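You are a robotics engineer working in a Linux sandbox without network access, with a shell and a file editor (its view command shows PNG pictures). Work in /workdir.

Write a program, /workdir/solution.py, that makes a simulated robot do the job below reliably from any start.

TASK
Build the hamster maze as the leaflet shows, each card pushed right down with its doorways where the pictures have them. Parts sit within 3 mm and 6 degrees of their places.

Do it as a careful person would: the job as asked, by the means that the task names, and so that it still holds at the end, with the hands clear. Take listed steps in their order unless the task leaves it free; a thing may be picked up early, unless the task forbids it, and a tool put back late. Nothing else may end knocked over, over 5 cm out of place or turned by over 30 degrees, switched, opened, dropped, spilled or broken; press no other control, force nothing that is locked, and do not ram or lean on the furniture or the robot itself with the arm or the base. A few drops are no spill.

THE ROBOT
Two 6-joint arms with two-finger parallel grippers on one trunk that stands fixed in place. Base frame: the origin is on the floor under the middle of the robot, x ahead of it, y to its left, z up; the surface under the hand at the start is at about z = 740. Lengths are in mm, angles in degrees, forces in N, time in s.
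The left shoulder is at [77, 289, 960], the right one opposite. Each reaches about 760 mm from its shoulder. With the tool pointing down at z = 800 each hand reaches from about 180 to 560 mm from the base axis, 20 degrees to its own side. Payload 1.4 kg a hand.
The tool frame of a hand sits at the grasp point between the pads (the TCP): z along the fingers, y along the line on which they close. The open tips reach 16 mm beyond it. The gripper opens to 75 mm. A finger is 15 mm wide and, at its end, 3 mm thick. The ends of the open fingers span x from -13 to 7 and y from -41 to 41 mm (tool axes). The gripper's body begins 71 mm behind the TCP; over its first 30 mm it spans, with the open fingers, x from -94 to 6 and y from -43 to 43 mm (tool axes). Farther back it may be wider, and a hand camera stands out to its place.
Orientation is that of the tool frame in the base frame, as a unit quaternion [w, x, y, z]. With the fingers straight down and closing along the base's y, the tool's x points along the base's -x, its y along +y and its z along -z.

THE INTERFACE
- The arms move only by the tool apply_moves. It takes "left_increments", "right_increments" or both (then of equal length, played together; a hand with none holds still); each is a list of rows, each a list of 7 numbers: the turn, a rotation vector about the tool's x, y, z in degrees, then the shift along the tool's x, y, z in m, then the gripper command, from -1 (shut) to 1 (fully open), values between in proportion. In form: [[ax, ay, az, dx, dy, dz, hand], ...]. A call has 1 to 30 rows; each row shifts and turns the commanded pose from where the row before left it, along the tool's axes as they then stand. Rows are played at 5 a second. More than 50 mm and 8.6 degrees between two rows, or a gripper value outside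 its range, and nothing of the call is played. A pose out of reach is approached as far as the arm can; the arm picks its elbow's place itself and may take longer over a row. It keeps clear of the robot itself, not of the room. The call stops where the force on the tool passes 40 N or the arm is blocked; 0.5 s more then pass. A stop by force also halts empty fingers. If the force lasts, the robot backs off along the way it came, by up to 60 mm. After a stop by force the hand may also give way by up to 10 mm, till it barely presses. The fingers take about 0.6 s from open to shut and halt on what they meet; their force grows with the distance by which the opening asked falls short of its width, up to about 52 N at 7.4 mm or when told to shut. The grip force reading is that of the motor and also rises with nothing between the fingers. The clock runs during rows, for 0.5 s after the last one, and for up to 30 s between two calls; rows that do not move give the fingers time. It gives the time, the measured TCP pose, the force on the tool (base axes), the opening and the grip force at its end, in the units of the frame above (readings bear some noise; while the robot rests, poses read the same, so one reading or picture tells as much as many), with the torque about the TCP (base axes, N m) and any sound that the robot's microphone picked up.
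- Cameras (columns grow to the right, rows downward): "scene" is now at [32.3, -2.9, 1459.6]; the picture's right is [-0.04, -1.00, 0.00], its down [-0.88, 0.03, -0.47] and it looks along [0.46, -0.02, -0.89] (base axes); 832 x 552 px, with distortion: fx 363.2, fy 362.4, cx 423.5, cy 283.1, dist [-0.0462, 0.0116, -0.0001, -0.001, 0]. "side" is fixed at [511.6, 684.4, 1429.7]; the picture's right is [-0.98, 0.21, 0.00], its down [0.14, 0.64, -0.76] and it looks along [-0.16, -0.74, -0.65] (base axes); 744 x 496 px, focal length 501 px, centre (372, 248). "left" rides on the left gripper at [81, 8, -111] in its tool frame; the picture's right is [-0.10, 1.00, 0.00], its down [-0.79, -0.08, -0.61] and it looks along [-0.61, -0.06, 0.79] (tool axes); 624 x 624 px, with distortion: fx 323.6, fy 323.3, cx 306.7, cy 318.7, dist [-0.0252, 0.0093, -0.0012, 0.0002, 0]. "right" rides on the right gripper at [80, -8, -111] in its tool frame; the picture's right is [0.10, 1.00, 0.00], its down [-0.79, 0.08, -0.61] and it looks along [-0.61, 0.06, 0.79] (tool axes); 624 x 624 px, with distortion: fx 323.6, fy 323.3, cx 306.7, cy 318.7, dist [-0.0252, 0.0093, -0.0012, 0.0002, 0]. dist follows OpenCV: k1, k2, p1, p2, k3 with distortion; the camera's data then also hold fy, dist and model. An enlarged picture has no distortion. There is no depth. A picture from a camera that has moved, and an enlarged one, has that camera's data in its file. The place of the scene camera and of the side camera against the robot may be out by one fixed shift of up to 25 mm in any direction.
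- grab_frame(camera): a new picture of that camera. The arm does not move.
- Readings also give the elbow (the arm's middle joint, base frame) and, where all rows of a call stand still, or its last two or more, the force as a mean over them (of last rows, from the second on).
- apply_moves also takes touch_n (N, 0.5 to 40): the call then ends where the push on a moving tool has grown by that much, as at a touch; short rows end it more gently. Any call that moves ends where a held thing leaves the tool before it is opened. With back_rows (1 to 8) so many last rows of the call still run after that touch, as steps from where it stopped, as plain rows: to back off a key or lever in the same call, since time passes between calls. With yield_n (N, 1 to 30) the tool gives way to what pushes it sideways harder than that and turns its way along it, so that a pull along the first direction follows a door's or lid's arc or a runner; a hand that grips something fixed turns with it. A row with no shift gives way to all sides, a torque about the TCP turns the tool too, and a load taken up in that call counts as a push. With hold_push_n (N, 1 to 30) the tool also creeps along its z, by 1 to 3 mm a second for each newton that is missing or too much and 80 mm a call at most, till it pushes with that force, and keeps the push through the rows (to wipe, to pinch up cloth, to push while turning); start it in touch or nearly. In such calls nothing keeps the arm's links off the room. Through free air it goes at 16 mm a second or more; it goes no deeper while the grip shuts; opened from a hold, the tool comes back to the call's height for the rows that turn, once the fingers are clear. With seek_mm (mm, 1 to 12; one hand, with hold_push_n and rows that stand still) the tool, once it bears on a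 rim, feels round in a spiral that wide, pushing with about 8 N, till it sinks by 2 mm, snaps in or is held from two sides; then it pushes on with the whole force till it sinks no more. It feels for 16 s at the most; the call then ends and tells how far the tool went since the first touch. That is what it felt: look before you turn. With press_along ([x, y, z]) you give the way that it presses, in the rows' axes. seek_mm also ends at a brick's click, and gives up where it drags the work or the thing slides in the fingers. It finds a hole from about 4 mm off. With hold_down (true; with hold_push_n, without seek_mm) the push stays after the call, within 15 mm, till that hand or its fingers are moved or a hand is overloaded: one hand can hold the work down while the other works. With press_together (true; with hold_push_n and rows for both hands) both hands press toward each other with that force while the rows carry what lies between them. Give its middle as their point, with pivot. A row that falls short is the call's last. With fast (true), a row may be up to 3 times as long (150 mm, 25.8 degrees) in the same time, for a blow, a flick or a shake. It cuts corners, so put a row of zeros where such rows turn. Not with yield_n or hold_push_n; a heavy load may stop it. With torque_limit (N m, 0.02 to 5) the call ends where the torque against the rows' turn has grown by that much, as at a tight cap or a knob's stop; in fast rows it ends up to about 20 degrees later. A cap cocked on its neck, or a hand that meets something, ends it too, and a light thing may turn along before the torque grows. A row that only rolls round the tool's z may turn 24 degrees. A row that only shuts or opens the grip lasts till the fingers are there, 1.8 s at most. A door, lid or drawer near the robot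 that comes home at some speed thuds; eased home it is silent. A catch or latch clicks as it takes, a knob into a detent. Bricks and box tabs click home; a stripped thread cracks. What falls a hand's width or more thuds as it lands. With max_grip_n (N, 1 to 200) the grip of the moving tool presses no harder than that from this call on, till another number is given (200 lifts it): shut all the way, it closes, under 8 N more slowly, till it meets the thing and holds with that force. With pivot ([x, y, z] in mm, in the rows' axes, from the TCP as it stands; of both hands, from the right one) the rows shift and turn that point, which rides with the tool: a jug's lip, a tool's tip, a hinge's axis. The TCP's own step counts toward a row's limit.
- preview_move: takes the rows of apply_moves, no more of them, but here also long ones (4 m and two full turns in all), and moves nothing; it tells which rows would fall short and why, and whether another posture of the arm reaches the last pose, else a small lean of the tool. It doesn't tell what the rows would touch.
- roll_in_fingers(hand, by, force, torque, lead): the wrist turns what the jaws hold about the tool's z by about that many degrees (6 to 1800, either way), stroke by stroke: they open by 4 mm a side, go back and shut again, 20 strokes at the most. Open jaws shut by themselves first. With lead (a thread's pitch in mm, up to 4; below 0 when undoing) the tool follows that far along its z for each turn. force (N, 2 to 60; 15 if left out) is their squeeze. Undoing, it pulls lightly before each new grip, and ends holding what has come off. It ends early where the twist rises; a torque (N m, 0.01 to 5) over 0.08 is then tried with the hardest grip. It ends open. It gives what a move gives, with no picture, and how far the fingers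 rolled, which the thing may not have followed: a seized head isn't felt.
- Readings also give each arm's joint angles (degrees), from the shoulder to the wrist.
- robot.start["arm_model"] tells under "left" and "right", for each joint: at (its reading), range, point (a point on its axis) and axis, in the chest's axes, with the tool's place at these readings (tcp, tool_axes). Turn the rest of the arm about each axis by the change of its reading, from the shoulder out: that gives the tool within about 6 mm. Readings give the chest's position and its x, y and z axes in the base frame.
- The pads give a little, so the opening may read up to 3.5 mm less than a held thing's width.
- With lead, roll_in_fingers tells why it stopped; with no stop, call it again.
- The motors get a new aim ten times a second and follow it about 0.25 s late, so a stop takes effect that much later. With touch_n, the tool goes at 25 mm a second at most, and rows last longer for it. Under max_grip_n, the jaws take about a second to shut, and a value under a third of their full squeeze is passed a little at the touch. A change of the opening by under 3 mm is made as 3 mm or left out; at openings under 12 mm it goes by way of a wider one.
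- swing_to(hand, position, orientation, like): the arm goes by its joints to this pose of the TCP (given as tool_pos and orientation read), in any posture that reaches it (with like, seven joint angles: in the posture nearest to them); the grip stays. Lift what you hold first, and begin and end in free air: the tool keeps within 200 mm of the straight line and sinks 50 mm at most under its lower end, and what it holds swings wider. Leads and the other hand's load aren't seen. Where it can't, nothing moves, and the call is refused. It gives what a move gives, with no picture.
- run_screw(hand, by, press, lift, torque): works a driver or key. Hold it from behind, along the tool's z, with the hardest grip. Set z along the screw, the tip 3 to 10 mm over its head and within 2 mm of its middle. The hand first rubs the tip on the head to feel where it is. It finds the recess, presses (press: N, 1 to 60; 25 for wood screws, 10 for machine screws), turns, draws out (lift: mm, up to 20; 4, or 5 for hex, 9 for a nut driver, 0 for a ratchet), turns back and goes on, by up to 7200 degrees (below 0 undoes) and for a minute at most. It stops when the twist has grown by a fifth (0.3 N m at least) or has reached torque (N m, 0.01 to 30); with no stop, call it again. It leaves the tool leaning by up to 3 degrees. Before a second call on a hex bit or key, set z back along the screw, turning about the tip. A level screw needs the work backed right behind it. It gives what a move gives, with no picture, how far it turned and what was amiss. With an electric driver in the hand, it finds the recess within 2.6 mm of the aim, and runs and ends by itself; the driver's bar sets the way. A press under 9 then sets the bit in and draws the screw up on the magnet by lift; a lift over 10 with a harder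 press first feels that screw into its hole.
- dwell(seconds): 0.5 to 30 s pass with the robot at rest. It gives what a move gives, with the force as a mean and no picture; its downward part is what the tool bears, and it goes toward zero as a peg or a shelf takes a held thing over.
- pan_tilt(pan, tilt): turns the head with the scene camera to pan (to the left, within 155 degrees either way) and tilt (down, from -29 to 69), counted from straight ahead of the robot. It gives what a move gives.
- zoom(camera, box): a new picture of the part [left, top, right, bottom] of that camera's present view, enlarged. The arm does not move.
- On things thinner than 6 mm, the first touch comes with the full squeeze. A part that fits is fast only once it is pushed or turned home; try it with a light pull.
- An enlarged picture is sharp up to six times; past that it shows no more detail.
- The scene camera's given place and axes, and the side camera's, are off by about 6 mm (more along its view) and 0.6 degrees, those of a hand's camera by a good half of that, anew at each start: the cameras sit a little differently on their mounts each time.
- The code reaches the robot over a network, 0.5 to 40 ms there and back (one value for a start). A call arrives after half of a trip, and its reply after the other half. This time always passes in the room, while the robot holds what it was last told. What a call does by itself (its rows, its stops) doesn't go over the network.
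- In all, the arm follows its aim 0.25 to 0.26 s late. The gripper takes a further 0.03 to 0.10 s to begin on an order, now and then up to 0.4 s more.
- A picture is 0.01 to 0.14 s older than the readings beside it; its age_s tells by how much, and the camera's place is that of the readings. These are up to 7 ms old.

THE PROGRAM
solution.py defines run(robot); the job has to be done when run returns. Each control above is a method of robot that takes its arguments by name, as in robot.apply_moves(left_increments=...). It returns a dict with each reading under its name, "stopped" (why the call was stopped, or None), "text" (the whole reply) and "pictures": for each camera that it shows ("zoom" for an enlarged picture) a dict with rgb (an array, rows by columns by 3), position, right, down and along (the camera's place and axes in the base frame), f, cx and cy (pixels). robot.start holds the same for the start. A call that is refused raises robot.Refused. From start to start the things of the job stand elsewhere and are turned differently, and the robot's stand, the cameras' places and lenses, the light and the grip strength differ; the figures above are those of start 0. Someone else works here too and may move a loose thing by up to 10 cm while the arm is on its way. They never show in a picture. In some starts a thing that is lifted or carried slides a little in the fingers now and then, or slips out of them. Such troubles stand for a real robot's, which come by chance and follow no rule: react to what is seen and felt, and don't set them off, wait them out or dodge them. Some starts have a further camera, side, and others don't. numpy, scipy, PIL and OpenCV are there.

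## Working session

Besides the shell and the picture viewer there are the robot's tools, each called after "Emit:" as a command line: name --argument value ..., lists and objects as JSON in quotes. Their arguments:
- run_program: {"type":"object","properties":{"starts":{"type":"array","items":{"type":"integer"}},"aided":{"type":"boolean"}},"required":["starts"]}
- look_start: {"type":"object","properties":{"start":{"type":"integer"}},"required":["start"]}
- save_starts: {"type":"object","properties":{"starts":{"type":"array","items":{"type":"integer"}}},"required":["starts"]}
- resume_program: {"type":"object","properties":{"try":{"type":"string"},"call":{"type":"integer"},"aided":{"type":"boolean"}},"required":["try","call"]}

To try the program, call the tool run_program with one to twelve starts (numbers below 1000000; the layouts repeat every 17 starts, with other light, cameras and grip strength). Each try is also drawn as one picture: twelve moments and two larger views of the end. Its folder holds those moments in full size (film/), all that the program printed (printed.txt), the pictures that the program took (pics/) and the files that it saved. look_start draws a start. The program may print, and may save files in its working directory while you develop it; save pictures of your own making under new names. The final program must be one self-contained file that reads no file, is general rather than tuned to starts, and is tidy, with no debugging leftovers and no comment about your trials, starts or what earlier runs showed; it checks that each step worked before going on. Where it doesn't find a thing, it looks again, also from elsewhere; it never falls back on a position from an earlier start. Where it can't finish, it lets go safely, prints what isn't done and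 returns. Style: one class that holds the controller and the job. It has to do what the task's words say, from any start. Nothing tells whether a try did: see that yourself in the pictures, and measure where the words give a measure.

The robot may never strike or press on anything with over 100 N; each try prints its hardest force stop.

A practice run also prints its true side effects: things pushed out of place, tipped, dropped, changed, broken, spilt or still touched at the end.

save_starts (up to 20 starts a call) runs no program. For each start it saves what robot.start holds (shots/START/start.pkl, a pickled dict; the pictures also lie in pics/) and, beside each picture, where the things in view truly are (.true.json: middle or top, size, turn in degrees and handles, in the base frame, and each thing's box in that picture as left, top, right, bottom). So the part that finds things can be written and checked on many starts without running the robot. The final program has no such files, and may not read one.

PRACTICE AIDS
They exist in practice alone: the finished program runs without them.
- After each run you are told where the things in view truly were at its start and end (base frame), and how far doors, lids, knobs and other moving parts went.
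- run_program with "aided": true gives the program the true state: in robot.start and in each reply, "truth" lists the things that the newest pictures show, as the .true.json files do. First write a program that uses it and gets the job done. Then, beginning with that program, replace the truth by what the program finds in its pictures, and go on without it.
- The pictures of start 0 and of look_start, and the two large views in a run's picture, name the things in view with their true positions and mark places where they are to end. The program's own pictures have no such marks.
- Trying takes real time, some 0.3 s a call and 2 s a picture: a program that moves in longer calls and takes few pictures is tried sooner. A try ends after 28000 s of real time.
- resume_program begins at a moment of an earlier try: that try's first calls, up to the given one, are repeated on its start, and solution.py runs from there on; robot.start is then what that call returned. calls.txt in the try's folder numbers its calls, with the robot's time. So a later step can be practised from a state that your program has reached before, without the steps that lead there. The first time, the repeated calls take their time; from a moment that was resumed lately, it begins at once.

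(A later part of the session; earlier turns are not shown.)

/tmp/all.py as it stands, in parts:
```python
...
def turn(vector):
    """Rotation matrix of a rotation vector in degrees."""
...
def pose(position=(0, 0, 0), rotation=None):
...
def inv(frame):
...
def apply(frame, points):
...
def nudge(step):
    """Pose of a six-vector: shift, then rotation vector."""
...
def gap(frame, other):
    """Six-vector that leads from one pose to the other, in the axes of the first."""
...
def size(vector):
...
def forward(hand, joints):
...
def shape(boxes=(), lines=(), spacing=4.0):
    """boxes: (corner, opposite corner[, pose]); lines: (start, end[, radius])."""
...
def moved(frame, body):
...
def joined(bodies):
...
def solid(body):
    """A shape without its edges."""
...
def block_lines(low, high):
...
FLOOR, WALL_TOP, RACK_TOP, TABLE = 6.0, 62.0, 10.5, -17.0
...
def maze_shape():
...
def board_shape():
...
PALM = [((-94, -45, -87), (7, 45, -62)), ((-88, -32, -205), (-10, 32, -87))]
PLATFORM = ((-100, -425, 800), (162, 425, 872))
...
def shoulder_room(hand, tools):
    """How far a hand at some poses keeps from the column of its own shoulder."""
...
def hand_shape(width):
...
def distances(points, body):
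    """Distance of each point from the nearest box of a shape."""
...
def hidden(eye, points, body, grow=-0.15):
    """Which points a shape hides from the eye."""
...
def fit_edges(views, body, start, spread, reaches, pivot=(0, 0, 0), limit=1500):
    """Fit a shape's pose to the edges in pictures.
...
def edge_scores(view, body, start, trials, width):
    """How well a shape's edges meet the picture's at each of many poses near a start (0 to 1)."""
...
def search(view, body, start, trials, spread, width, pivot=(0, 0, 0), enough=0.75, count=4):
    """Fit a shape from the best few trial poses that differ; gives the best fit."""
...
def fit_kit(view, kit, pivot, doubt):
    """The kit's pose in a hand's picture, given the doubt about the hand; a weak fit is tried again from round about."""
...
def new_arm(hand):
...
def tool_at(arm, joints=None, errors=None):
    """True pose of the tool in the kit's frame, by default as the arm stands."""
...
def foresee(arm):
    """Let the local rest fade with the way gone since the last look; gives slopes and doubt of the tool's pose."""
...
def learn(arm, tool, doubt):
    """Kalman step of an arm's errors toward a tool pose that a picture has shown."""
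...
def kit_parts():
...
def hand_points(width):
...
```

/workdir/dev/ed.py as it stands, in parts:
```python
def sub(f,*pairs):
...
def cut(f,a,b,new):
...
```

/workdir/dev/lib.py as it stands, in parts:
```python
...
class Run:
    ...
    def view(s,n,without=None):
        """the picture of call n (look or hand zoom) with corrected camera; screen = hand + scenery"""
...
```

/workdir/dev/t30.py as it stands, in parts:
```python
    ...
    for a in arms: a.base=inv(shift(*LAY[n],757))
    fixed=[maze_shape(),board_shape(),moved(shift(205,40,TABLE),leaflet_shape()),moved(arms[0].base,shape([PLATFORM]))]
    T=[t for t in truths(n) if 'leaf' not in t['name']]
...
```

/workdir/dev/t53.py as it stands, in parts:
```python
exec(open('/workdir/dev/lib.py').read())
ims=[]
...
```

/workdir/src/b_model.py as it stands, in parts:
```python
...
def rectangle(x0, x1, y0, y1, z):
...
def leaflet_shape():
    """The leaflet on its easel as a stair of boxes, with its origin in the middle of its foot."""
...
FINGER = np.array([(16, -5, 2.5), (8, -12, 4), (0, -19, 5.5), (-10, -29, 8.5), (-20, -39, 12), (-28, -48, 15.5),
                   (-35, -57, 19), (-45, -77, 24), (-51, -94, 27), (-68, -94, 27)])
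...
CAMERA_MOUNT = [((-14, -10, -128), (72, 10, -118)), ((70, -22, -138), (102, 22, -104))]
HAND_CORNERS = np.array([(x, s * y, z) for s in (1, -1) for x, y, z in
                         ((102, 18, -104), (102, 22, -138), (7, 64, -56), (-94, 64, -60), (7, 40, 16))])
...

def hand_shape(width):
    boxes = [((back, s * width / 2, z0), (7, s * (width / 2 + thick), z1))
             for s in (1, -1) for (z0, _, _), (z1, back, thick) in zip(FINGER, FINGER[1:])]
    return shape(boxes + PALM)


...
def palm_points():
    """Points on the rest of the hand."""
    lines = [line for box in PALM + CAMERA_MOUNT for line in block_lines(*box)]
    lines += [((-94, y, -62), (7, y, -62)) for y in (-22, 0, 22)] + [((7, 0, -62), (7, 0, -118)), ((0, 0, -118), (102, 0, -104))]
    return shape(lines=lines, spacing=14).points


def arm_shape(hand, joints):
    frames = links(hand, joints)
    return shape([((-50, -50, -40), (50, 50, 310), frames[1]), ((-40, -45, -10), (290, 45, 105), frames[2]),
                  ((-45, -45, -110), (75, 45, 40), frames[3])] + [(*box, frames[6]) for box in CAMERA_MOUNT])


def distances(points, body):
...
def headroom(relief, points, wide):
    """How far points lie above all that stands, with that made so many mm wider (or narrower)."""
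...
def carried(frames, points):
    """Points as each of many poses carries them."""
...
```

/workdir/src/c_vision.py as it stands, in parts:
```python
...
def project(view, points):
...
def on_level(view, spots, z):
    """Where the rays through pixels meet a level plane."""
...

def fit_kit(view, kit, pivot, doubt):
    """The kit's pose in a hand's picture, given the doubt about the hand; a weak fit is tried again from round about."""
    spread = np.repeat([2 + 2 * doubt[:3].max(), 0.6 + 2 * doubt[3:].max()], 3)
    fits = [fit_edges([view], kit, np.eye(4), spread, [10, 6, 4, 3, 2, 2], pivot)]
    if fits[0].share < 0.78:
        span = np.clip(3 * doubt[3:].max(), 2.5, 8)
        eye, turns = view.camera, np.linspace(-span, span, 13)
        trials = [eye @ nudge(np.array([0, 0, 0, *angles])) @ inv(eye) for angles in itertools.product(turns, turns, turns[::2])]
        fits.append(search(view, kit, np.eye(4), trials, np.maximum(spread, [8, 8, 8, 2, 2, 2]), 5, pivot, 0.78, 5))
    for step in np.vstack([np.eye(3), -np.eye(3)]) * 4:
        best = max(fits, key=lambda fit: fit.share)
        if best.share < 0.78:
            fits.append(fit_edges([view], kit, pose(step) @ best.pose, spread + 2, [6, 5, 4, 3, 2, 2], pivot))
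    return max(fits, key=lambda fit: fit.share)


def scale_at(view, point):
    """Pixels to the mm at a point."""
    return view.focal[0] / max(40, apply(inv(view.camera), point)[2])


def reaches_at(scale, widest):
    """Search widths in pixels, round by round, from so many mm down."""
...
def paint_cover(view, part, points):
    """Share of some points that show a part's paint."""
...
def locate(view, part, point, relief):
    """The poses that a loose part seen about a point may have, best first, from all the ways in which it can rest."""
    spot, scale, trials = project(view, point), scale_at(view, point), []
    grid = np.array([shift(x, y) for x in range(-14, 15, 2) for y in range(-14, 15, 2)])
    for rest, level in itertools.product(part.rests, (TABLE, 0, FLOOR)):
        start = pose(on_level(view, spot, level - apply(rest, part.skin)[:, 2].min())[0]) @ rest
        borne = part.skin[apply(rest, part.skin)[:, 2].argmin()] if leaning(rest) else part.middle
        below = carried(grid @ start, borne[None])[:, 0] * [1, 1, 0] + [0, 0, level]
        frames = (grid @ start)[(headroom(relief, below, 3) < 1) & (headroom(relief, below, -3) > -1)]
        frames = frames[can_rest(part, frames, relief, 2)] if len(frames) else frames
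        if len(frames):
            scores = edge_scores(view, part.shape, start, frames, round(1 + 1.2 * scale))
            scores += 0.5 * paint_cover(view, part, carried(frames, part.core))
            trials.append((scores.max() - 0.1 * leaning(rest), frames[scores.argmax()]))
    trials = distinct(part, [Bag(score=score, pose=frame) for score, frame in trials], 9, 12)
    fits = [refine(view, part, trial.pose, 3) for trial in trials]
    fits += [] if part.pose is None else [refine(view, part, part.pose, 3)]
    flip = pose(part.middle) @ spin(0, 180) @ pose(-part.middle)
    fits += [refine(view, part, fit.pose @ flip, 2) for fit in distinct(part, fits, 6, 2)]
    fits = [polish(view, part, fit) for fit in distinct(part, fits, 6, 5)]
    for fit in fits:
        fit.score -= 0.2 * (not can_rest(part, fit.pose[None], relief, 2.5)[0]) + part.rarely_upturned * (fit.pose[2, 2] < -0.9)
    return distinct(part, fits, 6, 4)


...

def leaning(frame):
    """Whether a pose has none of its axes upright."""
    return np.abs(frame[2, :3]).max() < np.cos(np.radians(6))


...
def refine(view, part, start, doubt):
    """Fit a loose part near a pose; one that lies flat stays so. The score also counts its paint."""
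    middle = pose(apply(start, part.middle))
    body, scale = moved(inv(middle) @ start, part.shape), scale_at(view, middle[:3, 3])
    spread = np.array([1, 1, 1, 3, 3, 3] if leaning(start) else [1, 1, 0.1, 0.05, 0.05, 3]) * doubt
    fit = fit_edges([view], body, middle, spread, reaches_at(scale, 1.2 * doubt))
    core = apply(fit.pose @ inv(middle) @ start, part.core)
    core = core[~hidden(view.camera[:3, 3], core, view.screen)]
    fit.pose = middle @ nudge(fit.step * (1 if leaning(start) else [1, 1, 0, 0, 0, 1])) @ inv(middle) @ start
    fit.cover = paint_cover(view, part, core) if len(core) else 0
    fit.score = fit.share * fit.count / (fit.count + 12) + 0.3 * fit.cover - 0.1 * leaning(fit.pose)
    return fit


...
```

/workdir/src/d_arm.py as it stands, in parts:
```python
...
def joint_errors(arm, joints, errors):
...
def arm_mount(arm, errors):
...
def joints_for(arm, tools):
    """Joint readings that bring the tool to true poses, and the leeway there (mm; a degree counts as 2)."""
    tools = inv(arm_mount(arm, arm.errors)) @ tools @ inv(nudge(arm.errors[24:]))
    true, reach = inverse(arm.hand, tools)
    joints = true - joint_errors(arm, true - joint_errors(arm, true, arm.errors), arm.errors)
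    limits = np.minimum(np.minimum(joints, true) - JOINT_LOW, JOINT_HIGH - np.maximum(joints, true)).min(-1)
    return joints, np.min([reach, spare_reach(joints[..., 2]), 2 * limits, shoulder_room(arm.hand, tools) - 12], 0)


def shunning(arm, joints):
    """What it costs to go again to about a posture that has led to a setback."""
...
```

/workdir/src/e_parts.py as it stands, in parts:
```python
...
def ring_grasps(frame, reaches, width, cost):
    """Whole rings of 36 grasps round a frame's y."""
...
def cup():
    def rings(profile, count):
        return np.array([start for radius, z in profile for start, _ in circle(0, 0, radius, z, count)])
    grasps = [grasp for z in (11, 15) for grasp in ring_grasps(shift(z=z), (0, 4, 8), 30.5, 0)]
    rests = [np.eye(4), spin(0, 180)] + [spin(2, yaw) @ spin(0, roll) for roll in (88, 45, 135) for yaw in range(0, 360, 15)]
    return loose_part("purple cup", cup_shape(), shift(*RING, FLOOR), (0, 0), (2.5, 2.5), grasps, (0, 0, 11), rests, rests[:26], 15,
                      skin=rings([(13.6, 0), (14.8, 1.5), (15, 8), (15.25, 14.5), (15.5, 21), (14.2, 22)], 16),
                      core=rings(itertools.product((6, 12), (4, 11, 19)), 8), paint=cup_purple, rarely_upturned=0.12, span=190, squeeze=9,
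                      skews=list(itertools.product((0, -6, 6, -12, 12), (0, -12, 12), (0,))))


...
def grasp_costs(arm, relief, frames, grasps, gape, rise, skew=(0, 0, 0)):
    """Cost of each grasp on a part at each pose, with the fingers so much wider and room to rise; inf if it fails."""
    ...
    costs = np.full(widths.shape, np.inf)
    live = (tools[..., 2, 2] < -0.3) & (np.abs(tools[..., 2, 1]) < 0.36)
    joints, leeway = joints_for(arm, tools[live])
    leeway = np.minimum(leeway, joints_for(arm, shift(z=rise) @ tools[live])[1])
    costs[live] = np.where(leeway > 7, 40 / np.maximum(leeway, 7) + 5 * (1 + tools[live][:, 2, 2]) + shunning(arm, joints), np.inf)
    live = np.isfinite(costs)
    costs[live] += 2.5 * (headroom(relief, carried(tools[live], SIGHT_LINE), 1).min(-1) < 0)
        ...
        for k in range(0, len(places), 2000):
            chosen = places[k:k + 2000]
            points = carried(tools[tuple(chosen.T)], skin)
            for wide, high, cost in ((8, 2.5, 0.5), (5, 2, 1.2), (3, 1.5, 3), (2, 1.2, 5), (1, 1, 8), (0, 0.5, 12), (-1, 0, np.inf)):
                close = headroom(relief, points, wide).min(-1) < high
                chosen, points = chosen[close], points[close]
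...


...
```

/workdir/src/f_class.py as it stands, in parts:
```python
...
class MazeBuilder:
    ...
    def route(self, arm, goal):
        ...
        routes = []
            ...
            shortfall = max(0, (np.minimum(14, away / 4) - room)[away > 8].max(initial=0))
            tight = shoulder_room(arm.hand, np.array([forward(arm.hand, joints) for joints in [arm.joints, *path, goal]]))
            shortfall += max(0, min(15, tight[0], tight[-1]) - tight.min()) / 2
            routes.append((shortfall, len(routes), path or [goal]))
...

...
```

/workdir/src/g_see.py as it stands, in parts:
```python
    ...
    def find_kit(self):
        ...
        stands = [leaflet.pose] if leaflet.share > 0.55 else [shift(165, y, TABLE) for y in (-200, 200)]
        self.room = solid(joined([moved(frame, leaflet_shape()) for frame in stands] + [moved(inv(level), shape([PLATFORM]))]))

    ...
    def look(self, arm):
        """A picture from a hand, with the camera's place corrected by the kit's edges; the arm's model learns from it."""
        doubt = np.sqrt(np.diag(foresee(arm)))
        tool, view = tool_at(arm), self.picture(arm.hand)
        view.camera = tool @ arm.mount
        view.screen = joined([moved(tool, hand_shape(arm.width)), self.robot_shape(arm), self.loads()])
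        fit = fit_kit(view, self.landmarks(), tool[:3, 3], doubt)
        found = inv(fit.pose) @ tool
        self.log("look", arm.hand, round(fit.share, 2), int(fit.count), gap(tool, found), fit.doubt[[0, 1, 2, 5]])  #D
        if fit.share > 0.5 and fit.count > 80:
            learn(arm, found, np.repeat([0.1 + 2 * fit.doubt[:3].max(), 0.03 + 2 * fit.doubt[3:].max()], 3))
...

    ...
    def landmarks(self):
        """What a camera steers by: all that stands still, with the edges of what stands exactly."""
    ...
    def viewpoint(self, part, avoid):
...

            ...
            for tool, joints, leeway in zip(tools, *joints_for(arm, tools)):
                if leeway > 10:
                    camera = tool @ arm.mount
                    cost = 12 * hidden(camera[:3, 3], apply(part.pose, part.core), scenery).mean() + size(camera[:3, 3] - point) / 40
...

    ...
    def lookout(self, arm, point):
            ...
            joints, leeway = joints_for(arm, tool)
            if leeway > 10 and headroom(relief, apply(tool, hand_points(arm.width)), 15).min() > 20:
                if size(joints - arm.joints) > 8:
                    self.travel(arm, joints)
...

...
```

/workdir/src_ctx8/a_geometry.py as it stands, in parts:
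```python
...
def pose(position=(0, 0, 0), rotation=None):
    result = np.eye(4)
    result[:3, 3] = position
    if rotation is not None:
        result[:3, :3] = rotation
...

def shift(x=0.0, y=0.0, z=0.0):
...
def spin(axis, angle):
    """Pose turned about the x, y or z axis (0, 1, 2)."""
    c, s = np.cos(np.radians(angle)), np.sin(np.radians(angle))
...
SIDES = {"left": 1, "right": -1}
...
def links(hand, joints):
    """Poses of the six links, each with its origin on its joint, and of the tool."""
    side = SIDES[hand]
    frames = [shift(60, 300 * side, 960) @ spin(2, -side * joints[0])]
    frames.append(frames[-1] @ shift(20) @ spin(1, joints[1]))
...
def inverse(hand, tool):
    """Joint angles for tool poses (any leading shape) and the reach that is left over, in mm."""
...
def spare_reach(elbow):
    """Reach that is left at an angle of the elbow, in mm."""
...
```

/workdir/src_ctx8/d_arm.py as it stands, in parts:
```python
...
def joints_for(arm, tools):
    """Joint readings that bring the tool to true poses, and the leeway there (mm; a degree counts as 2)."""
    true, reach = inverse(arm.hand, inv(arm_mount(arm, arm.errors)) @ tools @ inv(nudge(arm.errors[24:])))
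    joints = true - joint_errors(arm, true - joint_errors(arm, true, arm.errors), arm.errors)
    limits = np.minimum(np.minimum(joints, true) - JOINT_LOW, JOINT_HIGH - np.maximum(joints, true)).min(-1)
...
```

View /tmp/a.png

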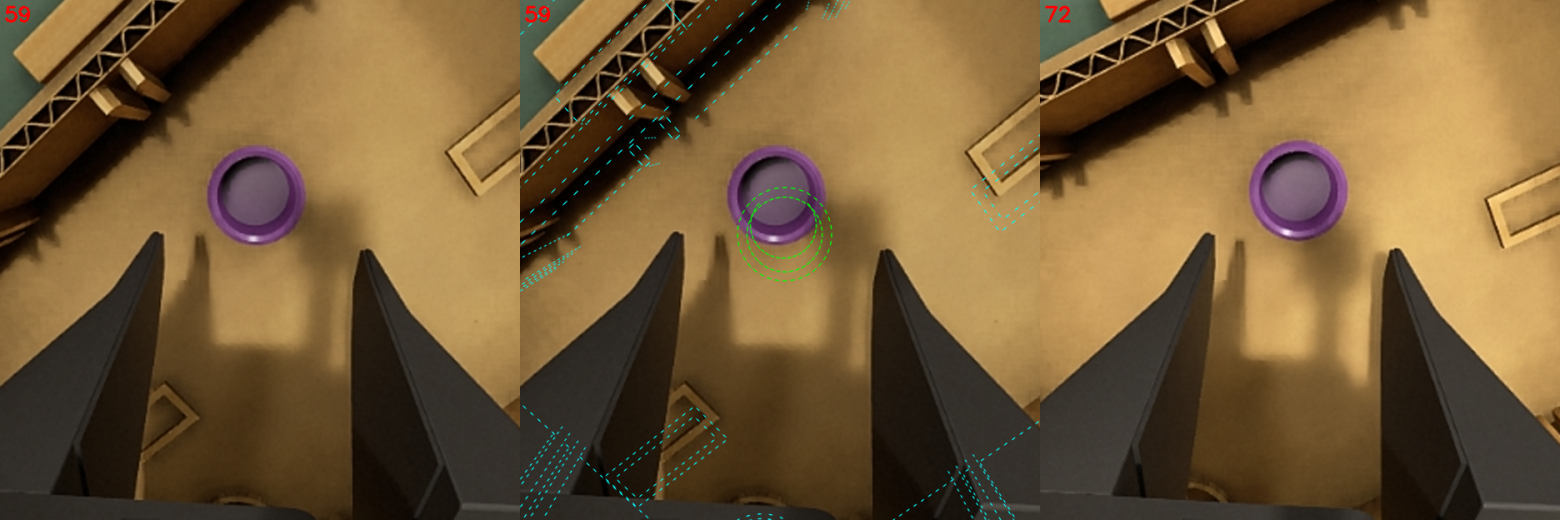

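```bash
cd /workdir && cat > dev/t54.py <<'E'
exec(open('/workdir/dev/lib.py').read())
def fit_kit2(view, kit, tool, covariance):
    doubt=np.sqrt(np.diag(covariance));pivot=tool[:3,3]
    spread = np.repeat([2 + 2 * doubt[:3].max(), 0.6 + 2 * doubt[3:].max()], 3)
    fits = [fit_edges([view], kit, np.eye(4), spread, [10, 6, 4, 3, 2, 2], pivot)]
    chance=np.random.default_rng(0)
    for wide in (1.2,2):
      if max(f.share for f in fits) < 0.78:
        root=np.linalg.cholesky(covariance+np.diag([3,3,3,.7,.7,.7])**2)*wide
        steps=np.zeros((1,6))
        for share,width in ((1,9),(.4,6),(.15,4)):
            steps=(steps[:,None]+chance.normal(size=(len(steps),1800//len(steps),6))@root.T*share).reshape(-1,6)
            trials=np.array([tool@nudge(s)@inv(tool) for s in steps])
            steps=steps[np.argsort(-edge_scores(view,kit,np.eye(4),trials,width))[:30]]
        fits.append(search(view, kit, np.eye(4), [tool@nudge(s)@inv(tool) for s in steps], np.maximum(spread, [8, 8, 8, 2, 2, 2]), 4, pivot, 0.78, 4))
    for step in np.vstack([np.eye(3), -np.eye(3)]) * 4:
        best = max(fits, key=lambda fit: fit.share)
        if best.share < 0.78:
            fits.append(fit_edges([view], kit, pose(step) @ best.pose, spread + 2, [6, 5, 4, 3, 2, 2], pivot))
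    return max(fits, key=lambda fit: fit.share)
rng=np.random.default_rng(int(sys.argv[1]));res=[]
for name in sys.argv[2:]:
    R=Run(name);looks=[k for k in R.K if not k.get('side')]
    for k in [looks[i] for i in rng.choice(np.arange(2,len(looks)),12,replace=False)]:
        v=R.view(k['n']);parts=kit_parts()
        kit=joined([maze_shape(),board_shape()]+[moved(P,p.shape if size((P-p.home)[:3,3])<1 else solid(p.shape)) for p,P in zip(parts,k['poses']) if P is not None and not p.loose])
        true=k['tool'];v.screen=joined([moved(true,hand_shape(k['width']))]+([moved(true@k['hold'],parts[k['held']].shape)] if k['held'] is not None else []))
        ref=fit_edges([v],kit,np.eye(4),[2,2,2,.6,.6,.6],[4,3,2,2],true[:3,3])
        if ref.share<.7: continue
        arm=new_arm(k['hand']);k0=[q for q in looks if q['hand']==k['hand']][0];arm.joints=k0['joints'];foresee(arm);learn(arm,tool_at(arm),np.repeat([1,.1],3));arm.joints=k['joints'];C=foresee(arm)
        e=np.linalg.cholesky(C)@rng.normal(size=6)*1.5;tool=true@nudge(e);scr=v.screen;v.screen=moved(tool@inv(true),scr);v.camera=tool@k['mount'];out=[]
        for f in (lambda:fit_kit(v,kit,tool[:3,3],np.sqrt(np.diag(C))),lambda:fit_kit2(v,kit,tool,C)):
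            v.maps={};t=time.time();fit=f();out+=[fit.share,size(gap(true,inv(fit.pose)@tool)[:3]),time.time()-t]
        res.append(out);print(name,k['n'],e.round(),np.round(out,2)) if max(out[1],out[4])>1.5 else 0
res=np.array(res);print(len(res),'fail old',(res[:,1]>1.5).sum(),'new',(res[:,4]>1.5).sum(),res[:,[2,5]].mean(0),np.sqrt(np.diag(C)))
E
(python3 dev/t54.py 1 54 44 36 > /tmp/o1 & python3 dev/t54.py 2 40 39 41 > /tmp/o2; wait; cat /tmp/o1 /tmp/o2)
```

```text
54 558 [-20. -14.   4.  -1.   1.   1.] [ 0.48 29.03  0.56  0.89  0.04  0.54]
54 506 [17. -6. -9.  3. -1.  0.] [ 0.57 13.31  1.16  0.81  0.14  0.73]
54 165 [ 9.  7. 11. -2.  1.  0.] [0.56 4.11 0.65 0.83 0.   0.58]
54 447 [  3.   8. -22.  -1.  -1.   0.] [ 0.44 16.85  1.    0.86  0.01  0.7 ]
44 44 [-21.  -2.  -3.  -1.  -0.  -0.] [0.48 8.95 1.31 0.85 0.01 0.91]
44 489 [-11.  15.   6.  -2.   1.   0.] [0.62 8.07 0.88 0.85 0.11 0.87]
36 183 [-0. 10.  5. -0.  0.  0.] [ 0.58 15.88  0.41  0.89  0.    0.44]
36 374 [ 6. 23.  1. -1. -0.  1.] [ 0.41 17.55  0.83  0.82  0.    0.6 ]
36 70 [20.  4. -5. -1.  1. -1.] [ 0.59 11.37  1.2   0.88  0.04  0.64]
36 477 [ 2. -9. 13.  1. -1. -0.] [0.78 3.   0.87 0.8  1.15 0.61]
36 275 [21.  1. 13.  2. -0. -1.] [ 0.41 17.96  0.8   0.78  0.01  1.62]
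31 fail old 11 new 0 [0.53 0.63] [6.8  3.78 6.99 0.74 0.34 0.35]
40 63 [-11.   9.  24.  -4.  -3.  -1.] [ 0.45 16.54  1.19  0.93  0.01  0.63]
40 170 [ -2.  11. -16.  -1.   0.   1.] [0.39 7.14 0.63 0.77 0.01 1.25]
40 149 [-18.   8.   4.   0.   0.   1.] [ 0.38 17.03  0.83  0.86  0.    0.65]
40 203 [-17. -28.  19.   1.   2.   0.] [ 0.37 31.19  0.61  0.83  0.01  0.6 ]
39 321 [ 3. -3. 21.  0.  2. -0.] [ 0.43 31.42  1.03  0.8   0.03  0.72]
39 340 [-9. -7. -5. -1.  0. -0.] [0.54 4.52 1.17 0.86 0.05 1.73]
41 246 [ 9. -7. 21.  2. -0. -1.] [0.57 4.21 0.92 0.78 0.07 1.64]
41 547 [ -4.  19. -12.  -1.  -1.   1.] [0.68 6.74 0.99 0.85 0.2  0.71]
41 122 [ 19.   9. -16.  -3.   1.   1.] [ 0.44 17.99  1.01  0.73  0.11  1.74]
41 52 [35. 16.  4.  1.  2.  1.] [ 0.19 35.18  0.62  0.85  0.01  0.55]
41 169 [ -8.  -9. -28.   3.  -0.  -1.] [ 0.24 17.87  1.09  0.7   0.03  1.93]
36 fail old 11 new 0 [0.64 0.84] [5.73 6.87 4.93 0.49 0.49 0.33]
```

```bash
cd /workdir && cat > /tmp/e5.py <<'E'
exec(open('dev/ed.py').read())
cut('c_vision.py','def fit_kit(','def scale_at','''def likely_poses(view, body, anchor, covariance):
    """Poses of a shape that meet a picture best, drawn from a doubt about an anchor and narrowed round by round."""
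    chance, steps = np.random.default_rng(0), np.zeros((1, 6))
    for share, width in ((1, 9), (0.4, 6), (0.15, 4)):
        scatter = chance.normal(size=(len(steps), 1800 // len(steps), 6)) @ np.linalg.cholesky(covariance).T
        steps = (steps[:, None] + share * scatter).reshape(-1, 6)
        trials = np.array([anchor @ nudge(step) @ inv(anchor) for step in steps])
        best = np.argsort(-edge_scores(view, body, np.eye(4), trials, width))[:30]
        steps = steps[best]
    return trials[best]


def fit_kit(view, kit, tool, covariance):
    """The kit's pose in a hand's picture, given the doubt about the hand; a weak fit is tried again from round about."""
    doubt, pivot = np.sqrt(np.diag(covariance)), tool[:3, 3]
    spread = np.repeat([2 + 2 * doubt[:3].max(), 0.6 + 2 * doubt[3:].max()], 3)
    fits = [fit_edges([view], kit, np.eye(4), spread, [10, 6, 4, 3, 2, 2], pivot)]
    for wide in (1.2, 2):
        if max(fit.share for fit in fits) < 0.78:
            trials = likely_poses(view, kit, tool, wide**2 * (covariance + np.diag([9, 9, 9, 0.5, 0.5, 0.5])))
            fits.append(search(view, kit, np.eye(4), trials, np.maximum(spread, [8, 8, 8, 2, 2, 2]), 4, pivot, 0.78))
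    for step in np.vstack([np.eye(3), -np.eye(3)]) * 4:
        best = max(fits, key=lambda fit: fit.share)
        if best.share < 0.78:
            fits.append(fit_edges([view], kit, pose(step) @ best.pose, spread + 2, [6, 5, 4, 3, 2, 2], pivot))
    return max(fits, key=lambda fit: fit.share)


''')
sub('g_see.py','''        doubt = np.sqrt(np.diag(foresee(arm)))
''','''        covariance = foresee(arm)
''','fit_kit(view, self.landmarks(), tool[:3, 3], doubt)','fit_kit(view, self.landmarks(), tool, covariance)')
sub('c_vision.py','''def leaning(frame):
    """Whether a pose has none of its axes upright."""
    return np.abs(frame[2, :3]).max() < np.cos(np.radians(6))
''','''def leaning(part, frame):
    """Whether a part at a pose lies on none of its faces."""
    return np.abs((frame @ part.twins)[:, 2, :3]).max() < np.cos(np.radians(6))


def laid_flat(view, part, frame):
    """A nearly flat pose made quite flat, and moved along the line of sight onto the nearest level."""
    frame = max(frame @ part.twins, key=lambda twin: np.abs(twin[2, :3]).max())
    middle, up = apply(frame, part.middle), frame[:3, :3] @ np.round(frame[2, :3])
    flat = pose(rotation=turn(np.degrees(np.cross(up, (0, 0, 1)))) @ frame[:3, :3]) @ pose(-part.middle)
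    height = -apply(flat, part.skin)[:, 2].min()
    level = min((TABLE, 0, FLOOR), key=lambda level: abs(level + height - middle[2]))
    return pose(on_level(view, project(view, middle), level + height)[0]) @ flat
''','if leaning(rest) else','if leaning(part, rest) else','0.1 * leaning(rest)','0.1 * leaning(part, rest)',
'''    spread = np.array([1, 1, 1, 3, 3, 3] if leaning(start) else [1, 1, 0.1, 0.05, 0.05, 3]) * doubt
    fit = fit_edges([view], body, middle, spread, reaches_at(scale, 1.2 * doubt))
    core = apply(fit.pose @ inv(middle) @ start, part.core)
    core = core[~hidden(view.camera[:3, 3], core, view.screen)]
    fit.pose = middle @ nudge(fit.step * (1 if leaning(start) else [1, 1, 0, 0, 0, 1])) @ inv(middle) @ start
    fit.cover = paint_cover(view, part, core) if len(core) else 0
    fit.score = fit.share * fit.count / (fit.count + 12) + 0.3 * fit.cover - 0.1 * leaning(fit.pose)
''','''    free = leaning(part, start)
    spread = np.array([1, 1, 1, 3, 3, 3] if free else [1, 1, 0.1, 0.05, 0.05, 3]) * doubt
    fit = fit_edges([view], body, middle, spread, reaches_at(scale, 1.2 * doubt))
    fit.pose = middle @ nudge(fit.step * (1 if free else [1, 1, 0, 0, 0, 1])) @ inv(middle) @ start
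    if free and not leaning(part, fit.pose):
        return refine(view, part, laid_flat(view, part, fit.pose), 1.5)
    core = apply(fit.pose, part.core)
    core = core[~hidden(view.camera[:3, 3], core, view.screen)]
    fit.cover = paint_cover(view, part, core) if len(core) else 0
    fit.score = fit.share * fit.count / (fit.count + 12) + 0.3 * fit.cover - 0.1 * free
''')
E
python3 /tmp/e5.py; grep -h " look " runs/02[89]*/log.txt runs/031*/log.txt | awk '{print $4}' | sort -n | uniq -c | head -30 | awk '{printf "%s:%s ",$2,$1}'; python3 dev/v.py 59 34 38 49; ls runs/031_start59/film
```

```text
0.36:1 0.4:1 0.61:1 0.65:2 0.66:2 0.67:2 0.68:3 0.69:4 0.7:5 0.71:4 0.72:7 0.73:11 0.74:11 0.75:12 0.76:11 0.77:24 0.78:35 0.79:51 0.8:36 0.81:59 0.82:56 0.83:66 0.84:81 0.85:79 0.86:88 0.87:55 0.88:58 0.89:42 0.9:30 0.91:20 00_0s.png
01_11s.png
02_12s.png
03_25s.png
04_25s.png
05_50s.png
06_61s.png
07_80s.png
08_86s.png
09_103s.png
10_117s.png
11_124s.png
```

View /workdir/runs/031_start59/film.png

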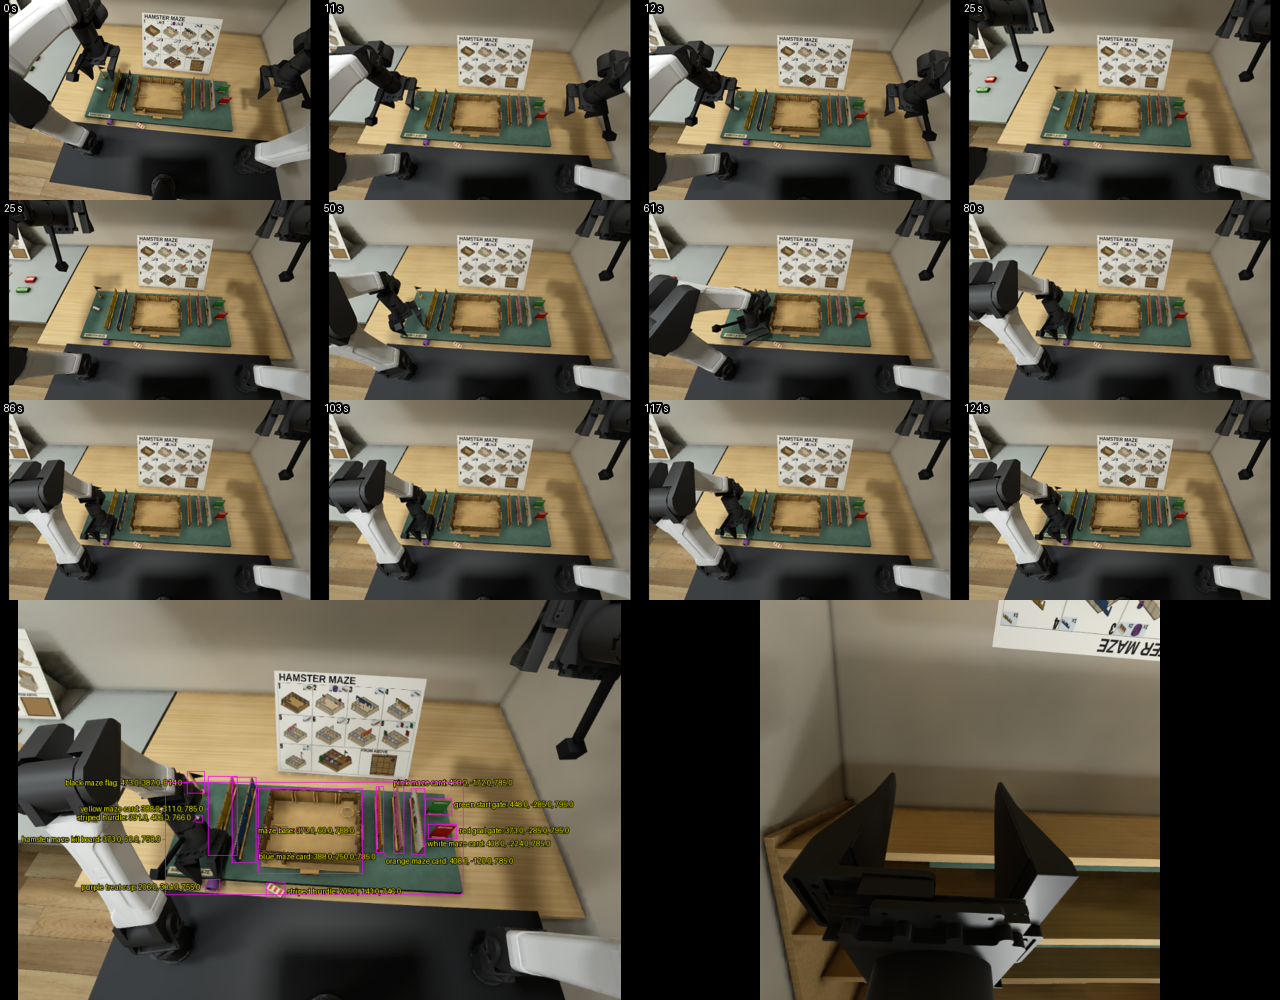

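```bash
cd /workdir && cat > dev/t55.py <<'E'
exec(open('/workdir/dev/lib.py').read())
R=Run('59');parts=kit_parts();card=moved(parts[4].home,parts[4].shape)
fine=shape(lines=[l for b in PALM for l in block_lines(*b)]+[((-94,y,-62),(7,y,-62)) for y in range(-44,45,2)],spacing=1).points
for t in R.T:
    if t['n'] in(41,42,52,53,62,63):
        k=[k for k in R.K if k['n']<=t['n']][-1];arm=new_arm('left');arm.errors=k['errors'];arm.base=np.eye(4);arm.joints=k['joints'];arm.base=k['tool']@inv(tool_at(arm))
        for key in('end','goal'):
            T=tool_at(arm,t[key]);d=distances(apply(T,fine),card);P=hand_points(k['width']);e=distances(apply(T,P),card)
            print(t['n'],key,T[:3,3],T[:3,0],'fine',d.min().round(1),fine[d.argmin()].round(),'coarse',e.min().round(1),P[e.argmin()].round(),'corner in tool',apply(inv(T),(-106,252,56)).round(),t['F'])
E
python3 dev/t55.py
```

```text
41 end [-159.92  246.47   29.05] [-0.92 -0.1   0.38] fine 0.0 [-94. -10. -62.] coarse 2.6 [-94.  -8. -62.] corner in tool [-40.  -4. -45.] [-1.3, 0.8, 20.9]
41 goal [-161.76  246.55   14.74] [-0.92 -0.1   0.39] fine 0.0 [-94. -10. -62.] coarse 2.8 [-94.  -8. -62.] corner in tool [-36.  -6. -59.] [-1.3, 0.8, 20.9]
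42 end [-160.18  246.93   28.89] [-0.92 -0.1   0.38] fine 0.0 [-94. -12. -62.] coarse 3.4 [-94.  -8. -62.] corner in tool [-40.  -5. -45.] [-2.7, -1.8, 24.1]
42 goal [-161.77  246.56   14.73] [-0.92 -0.1   0.39] fine 0.0 [-94. -10. -62.] coarse 2.9 [-94.  -8. -62.] corner in tool [-36.  -6. -59.] [-2.7, -1.8, 24.1]
52 end [-158.82  246.33   29.4 ] [-0.92 -0.11  0.38] fine 0.0 [-94. -10. -62.] coarse 2.4 [-94.  -8. -62.] corner in tool [-39.  -4. -45.] [-1.7, -0.1, 20.0]
52 goal [-157.6   246.49   15.91] [-0.92 -0.11  0.38] fine 0.0 [-94. -10. -62.] coarse 2.5 [-94.  -8. -62.] corner in tool [-33.  -5. -57.] [-1.7, -0.1, 20.0]
53 end [-158.86  246.33   29.4 ] [-0.92 -0.11  0.38] fine 0.0 [-94. -10. -62.] coarse 2.4 [-94.  -8. -62.] corner in tool [-39.  -4. -45.] [-3.0, -0.2, 19.9]
53 goal [-157.6   246.33   15.9 ] [-0.92 -0.11  0.38] fine 0.0 [-94. -10. -62.] coarse 2.4 [-94.  -8. -62.] corner in tool [-33.  -4. -57.] [-3.0, -0.2, 19.9]
62 end [-162.7   246.09   29.58] [-0.92 -0.02  0.38] fine 0.0 [-94. -12. -62.] coarse 3.4 [-94.  -8. -62.] corner in tool [-42.  -7. -46.] [-5.2, 0.7, 20.4]
62 goal [-161.97  248.94   16.07] [-0.92 -0.03  0.38] fine 0.0 [-94. -14. -62.] coarse 4.9 [-87. -22. -62.] corner in tool [-37. -12. -57.] [-5.2, 0.7, 20.4]
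63 end [-162.65  246.05   29.48] [-0.92 -0.02  0.38] fine 0.0 [-94. -12. -62.] coarse 3.4 [-94.  -8. -62.] corner in tool [-42.  -7. -46.] [-3.5, 1.1, 20.5]
63 goal [-161.97  248.93   16.07] [-0.92 -0.03  0.38] fine 0.0 [-94. -14. -62.] coarse 4.9 [-87. -22. -62.] corner in tool [-37. -12. -57.] [-3.5, 1.1, 20.5]
```

```bash
cd /workdir && cat > dev/t56.py <<'E'
exec(open('/workdir/dev/lib.py').read())
R=Run('34')
for t in R.T:
    if 78<=t['n']<=84:
        k=[k for k in R.K if k['n']<=t['n']][-1]
        for key in('end','goal'):
            F=forward(t['hand'],t[key]);P=apply(F,hand_points(k['width']));d=distances(P,shape([PLATFORM]));print(t['n'],key,t[key],F[:3,3],F[:3,2],'plat',d.min().round(),hand_points(k['width'])[d.argmin()].round(),'shoulder',shoulder_room('left',F).round(),'true tool',k['tool'][:3,3]+[373,-40,757])
E
python3 dev/t56.py; ./S 34 | awk '$1>=72 && $1<=100' | cut -c1-150
```

```text
80 end [-14.58   2.95 151.1   10.09 100.04  26.47] [273.16 365.46 786.86] [ 0.22  0.24 -0.95] plat 0.0 [ 102.   22. -112.] shoulder 34.0 true tool [270.48 365.71 787.84]
80 goal [-14.58   2.95 151.09  10.36 100.04  26.57] [272.16 365.12 786.75] [ 0.21  0.24 -0.95] plat 0.0 [ 102.   22. -112.] shoulder 34.0 true tool [270.48 365.71 787.84]
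82 end [-14.62   4.75 151.77   8.28  99.88  26.09] [270.15 364.6  779.22] [ 0.21  0.23 -0.95] plat 0.0 [ 102.   22. -130.] shoulder 32.0 true tool [270.48 365.71 787.84]
82 goal [-14.76   8.48 152.81   3.07  99.77  26.29] [271.77 365.11 765.39] [ 0.21  0.23 -0.95] plat 0.0 [ 102.   15. -138.] shoulder 33.0 true tool [270.48 365.71 787.84]
84 end [-14.68   5.16 151.78   8.07  99.85  26.15] [269.6  364.57 777.83] [ 0.2   0.23 -0.95] plat 0.0 [ 102.   22. -130.] shoulder 32.0 true tool [270.48 365.71 787.84]
84 goal [-14.75   8.48 152.81   3.07  99.77  26.29] [271.78 365.07 765.39] [ 0.21  0.23 -0.95] plat 0.0 [ 102.   15. -138.] shoulder 33.0 true tool [270.48 365.71 787.84]
 72 examine right hurdle [-95.27 410.72 -0.39] 0.88 133 0.89 [-96.07 409.79 -8.] [0. 0. 1.] [(1.07, 0), (0.95, 180), (0.42, 163), (0.31, 43)]
 72 study [1.07 0.95 0.42 0.31]
 72 PICK right hurdle left 7.2 width 12 gape 9 (0, 0, 0) [0.25 0.24 -0.94] [-99.81 406.15 9.26]
 76 follow 0.9 141 0.91 [-0.12 0.37 -0.07]
 79 follow 0.95 146 0.83 [0.61 0.02 -0.01]
 84 SETBACK the left hand has met something on its way down
 85 PICK right hurdle left 9.8 width 12 gape 16 (0, 0, 0) [-0.12 -0.12 -0.98] [-93.79 412.55 3.64]
 89 follow 0.86 135 1.0 [-0.95 -0.43 0.13]
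 92 follow 0.87 138 0.96 [0.42 0.41 0.01]
 96 follow 0.92 147 0.96 [0.32 -0.04 -0.03]
 98 at grasp [0.56 -0.05 0.37 0.29 0.09 -0.01]
 99 width 11.5
```

```bash
cd /workdir && cat > /tmp/e6.py <<'E'
exec(open('dev/ed.py').read())
sub('a_geometry.py','''    """Pose turned about the x, y or z axis (0, 1, 2)."""''','''    """Pose turned about the x, y or z axis (0, 1, 2); an array of angles gives as many poses."""''',
'''    result = np.eye(4)
    result[i, i], result[i, j], result[j, i], result[j, j] = c, -s, s, c
''','''    result = np.zeros(np.shape(angle) + (4, 4)) + np.eye(4)
    result[..., i, i], result[..., i, j], result[..., j, i], result[..., j, j] = c, -s, s, c
''','''    side = SIDES[hand]
    frames = [shift''','''    side, joints = SIDES[hand], np.moveaxis(joints, -1, 0)
    frames = [shift''')
cut('b_model.py','HAND_CORNERS =','def hand_shape','''

''')
sub('b_model.py','''    lines += [((-94, y, -62), (7, y, -62)) for y in (-22, 0, 22)] + [((7, 0, -62), (7, 0, -118)), ((0, 0, -118), (102, 0, -104))]
    return shape(lines=lines, spacing=14).points
''','''    lines += [((-94, y, -62), (7, y, -62)) for y in (-22, 0, 22)] + [((7, 0, -62), (7, 0, -118)), ((0, 0, -118), (102, 0, -104))]
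    return np.vstack([shape(lines=lines, spacing=14).points, shape(lines=rectangle(-94, 7, -45, 45, -62), spacing=3.8).points])


def hand_corners(width):
    """The points of a hand that stand out most."""
    fingers = [(x, width / 2 + thick, z) for z, back, thick in FINGER[[0, 5, 8]] for x in (7, back)]
    rest = [(102, 18, -104), (72, 18, -104), (102, 20, -138), (40, 10, -118), (7, 45, -62), (7, 45, -87), (-94, 45, -62)]
    return np.array([(x, s * y, z) for x, y, z in fingers + rest for s in (1, -1)])
''')
sub('d_arm.py','''    tools = inv(arm_mount(arm, arm.errors)) @ tools @ inv(nudge(arm.errors[24:]))
    true, reach = inverse(arm.hand, tools)
''','''    true, reach = inverse(arm.hand, inv(arm_mount(arm, arm.errors)) @ tools @ inv(nudge(arm.errors[24:])))
''','''    return joints, np.min([reach, spare_reach(joints[..., 2]), 2 * limits, shoulder_room(arm.hand, tools) - 12], 0)
''','''    return joints, np.min([reach, spare_reach(joints[..., 2]), 2 * limits], 0)


def body_room(arm, joints, width):
    """How far a hand keeps from the robot's platform and from its own shoulder, both as read and in truth."""
    both = np.array([joints, joints + joint_errors(arm, joints, arm.errors)])
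    points = carried(forward(arm.hand, both), hand_corners(width))
    column = [(60, 300 * SIDES[arm.hand], z) for z in (872, 1000)]
    platform, shoulder = (np.linalg.norm(points - points.clip(*box), axis=-1) for box in (PLATFORM, column))
    return np.minimum(platform, shoulder - 68).min((0, -1))
''')
sub('e_parts.py','''    joints, leeway = joints_for(arm, tools[live])
    leeway = np.minimum(leeway, joints_for(arm, shift(z=rise) @ tools[live])[1])
    costs[live] = np.where(leeway > 7, 40 / np.maximum(leeway, 7) + 5 * (1 + tools[live][:, 2, 2]) + shunning(arm, joints), np.inf)
''','''    joints = np.zeros((2, *widths.shape, 6))
    joints[:, live], leeway = joints_for(arm, np.array([tools[live], shift(z=rise) @ tools[live]]))
    costs[live] = np.where(leeway.min(0) > 7, 40 / leeway.min(0).clip(7) + shunning(arm, joints[0, live]), np.inf)
    costs[live] += 5 * (1 + tools[live][:, 2, 2])
''','''            chosen = places[k:k + 2000]
''','''            chosen = places[k:k + 2000]
            room = body_room(arm, joints[(slice(2), *chosen.T)], width + gape).min(0)
            costs[tuple(chosen.T)] += np.where(room > 3, np.maximum(0, 20 - room) / 5, np.inf)
''','''    grasps = [grasp for z in (11, 15) for grasp in ring_grasps(shift(z=z), (0, 4, 8), 30.5, 0)]
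''','''    grasps = [grasp for z in (11, 15) for grasp in ring_grasps(shift(z=z), (0, 4, 8), 30.5, 0)]
    grasps += ring_grasps(shift(z=11) @ spin(0, 90), (-5, 0), 22, 3)
''')
sub('f_class.py','''            tight = shoulder_room(arm.hand, np.array([forward(arm.hand, joints) for joints in [arm.joints, *path, goal]]))
''','''            tight = body_room(arm, np.array([arm.joints, *path, goal]), arm.width)
''')
sub('g_see.py','''        self.room = solid(joined([moved(frame, leaflet_shape()) for frame in stands] + [moved(inv(level), shape([PLATFORM]))]))''',
'''        self.room = solid(joined([moved(frame, leaflet_shape()) for frame in stands]))''',
'''                if leeway > 10:
                    camera''','''                if leeway > 10 and body_room(arm, joints, 75) > 20:
                    camera''',
'''            if leeway > 10 and headroom(relief, apply(tool, hand_points(arm.width)), 15).min() > 20:
''','''            room = min(body_room(arm, joints, arm.width), headroom(relief, apply(tool, hand_points(arm.width)), 15).min())
            if leeway > 10 and room > 20:
''','if fit.share > 0.5 and fit.count > 80:','if fit.share > 0.58 and fit.count > 80:')
E
python3 /tmp/e6.py; sed -i 's/,moved(arms\[0\].base,shape(\[PLATFORM\]))\]/]/' dev/t30.py; (ONLY=u python3 dev/t30.py 8 0 3 10 > /tmp/p_a.txt & ONLY=u python3 dev/t30.py 9 7 12 16 > /tmp/p_b.txt; wait; cat /tmp/p_a.txt /tmp/p_b.txt | cut -c1-230)
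```

```text
8 purple (-156,243) t88 41.6 l w22 cl-1 lean 0>0 sk(-6, 0, 0) 14.7 (-64,320) t88 | 8.3 l w30 cl8 lean -37>50 6.8 GOAL 24s
8 purple (-177,244) t88 29.4 l w22 cl8 lean 0>0 sk(6, -12, 0) 14.7 (-64,320) t88 | 8.3 l w30 cl8 lean -37>50 6.8 GOAL 22s
8 right  (18,346) t0 3.5 l w12 cl8 lean 20>20 1.6 GOAL 5s
8 left h (-176,86) t90 54.4 l w18 cl-2 lean 15>20 sk(6, -24, -4) 22.3 (6,328) t90 | 15.6 l w44 cl8 lean 40>-39 10.4 (-70,330) t0 | 1.8 l w12 cl8 lean 0>0 0.6 GOAL 57s
0 purple (144,53) t0 5.5 r w30 cl5 lean -29>-29 1.9 GOAL 1s
0 right  (155,135) t90 30.2 l w44 cl4 lean 10>10 23.9 (-70,321) t90 | 17.2 l w44 cl8 lean -39>30 13.5 (0,0) t0 | 2.0 r w12 cl8 lean 0>0 0.6 GOAL 62s
0 left h (-96,410) t0 2.5 l w12 cl6 lean 0>0 0.8 GOAL 5s
3 purple (-49,408) t0 10.9 l w30 cl8 lean 0>0 10.5 (-42,10) t0 | 3.9 r w30 cl7 lean -29>-29 1.9 GOAL 26s
3 right  (-140,296) t0 4.9 l w12 cl8 lean 20>20 2.6 GOAL 6s
3 left h (-10,219) t0 27.1 l w44 cl2 lean 20>20 sk(-6, -24, 0) 8.7 (0,335) t0 | 2.0 l w12 cl8 lean 0>0 0.8 GOAL 32s
10 purple (-165,313) t0 16.9 l w30 cl5 lean -9>-9 11.3 (-42,10) t0 | 4.8 r w30 cl7 lean -29>-29 2.7 GOAL 33s
10 right  (118,417) t180 36.2 l w44 cl8 lean 29>-40 31.5 (-4,342) t90 | 19.8 l w44 cl8 lean 30>-39 15.2 (0,335) t0 | 3.6 l w12 cl8 lean 20>20 1.5 GOAL 58s
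10 left h (-147,370) t0 1.9 l w12 cl8 lean 0>0 0.6 GOAL 6s
9 purple (-28,414) t0 14.6 l w30 cl8 lean 20>20 13.8 (-42,10) t0 | 6.4 r w30 cl7 lean -19>-19 3.7 GOAL 20s
9 right  (-62,277) t0 16.5 l w44 cl8 lean -9>-9 13.8 (-42,10) t0 | 5.9 r w12 cl8 lean 10>10 1.9 GOAL 22s
9 left h (123,167) t0 62.9 l w12 cl-1 lean 41>30 sk(-12, -8, -4) 17.8 (-70,330) t0 | 9.2 l w12 cl8 lean 20>20 7.3 GOAL 26s
7 purple (34,429) t88 15.3 l w30 cl8 lean -1>-1 14.8 (2,324) t88 | 8.3 l w30 cl8 lean -37>50 6.8 GOAL 24s
7 purple (33,408) t88 12.8 l w30 cl8 lean -37>50 sk(6, 0, 0) 6.1 GOAL 12s
7 right  (-92,336) t0 4.7 l w12 cl8 lean 20>20 2.6 GOAL 6s
7 left h (-172,25) t90 32.5 l w44 cl6 lean -29>-29 sk(0, 0, -4) 24.7 (-65,337) t90 | 16.5 l w44 cl8 lean 40>-39 10.6 (-70,330) t0 | 2.0 l w12 cl8 lean 0>0 0.8 GOAL 57s
12 purple (-137,417) t88 15.4 l w30 cl8 lean -1>-1 15.0 (-60,324) t88 | 8.6 l w30 cl8 lean -37>50 6.9 GOAL 42s
12 purple (-136,396) t88 14.3 l w30 cl8 lean -37>50 sk(6, 0, 0) 6.3 GOAL 15s
12 right  (-148,289) t0 3.9 l w12 cl8 lean 20>20 1.5 GOAL 6s
12 left h (2,412) t90 25.2 l w44 cl4 lean 28>-39 sk(-6, 8, -4) 13.4 (-70,330) t0 | 1.8 l w12 cl8 lean 0>0 0.6 GOAL 35s
16 purple (-153,410) t0 9.9 l w30 cl8 lean 40>40 4.6 GOAL 16s
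16 right  (-10,356) t0 3.7 l w12 cl8 lean 20>20 1.6 GOAL 9s
16 left h (48,157) t0 9.1 l w12 cl2 lean 0>0 sk(0, 8, 0) 0.6 GOAL 8s
```

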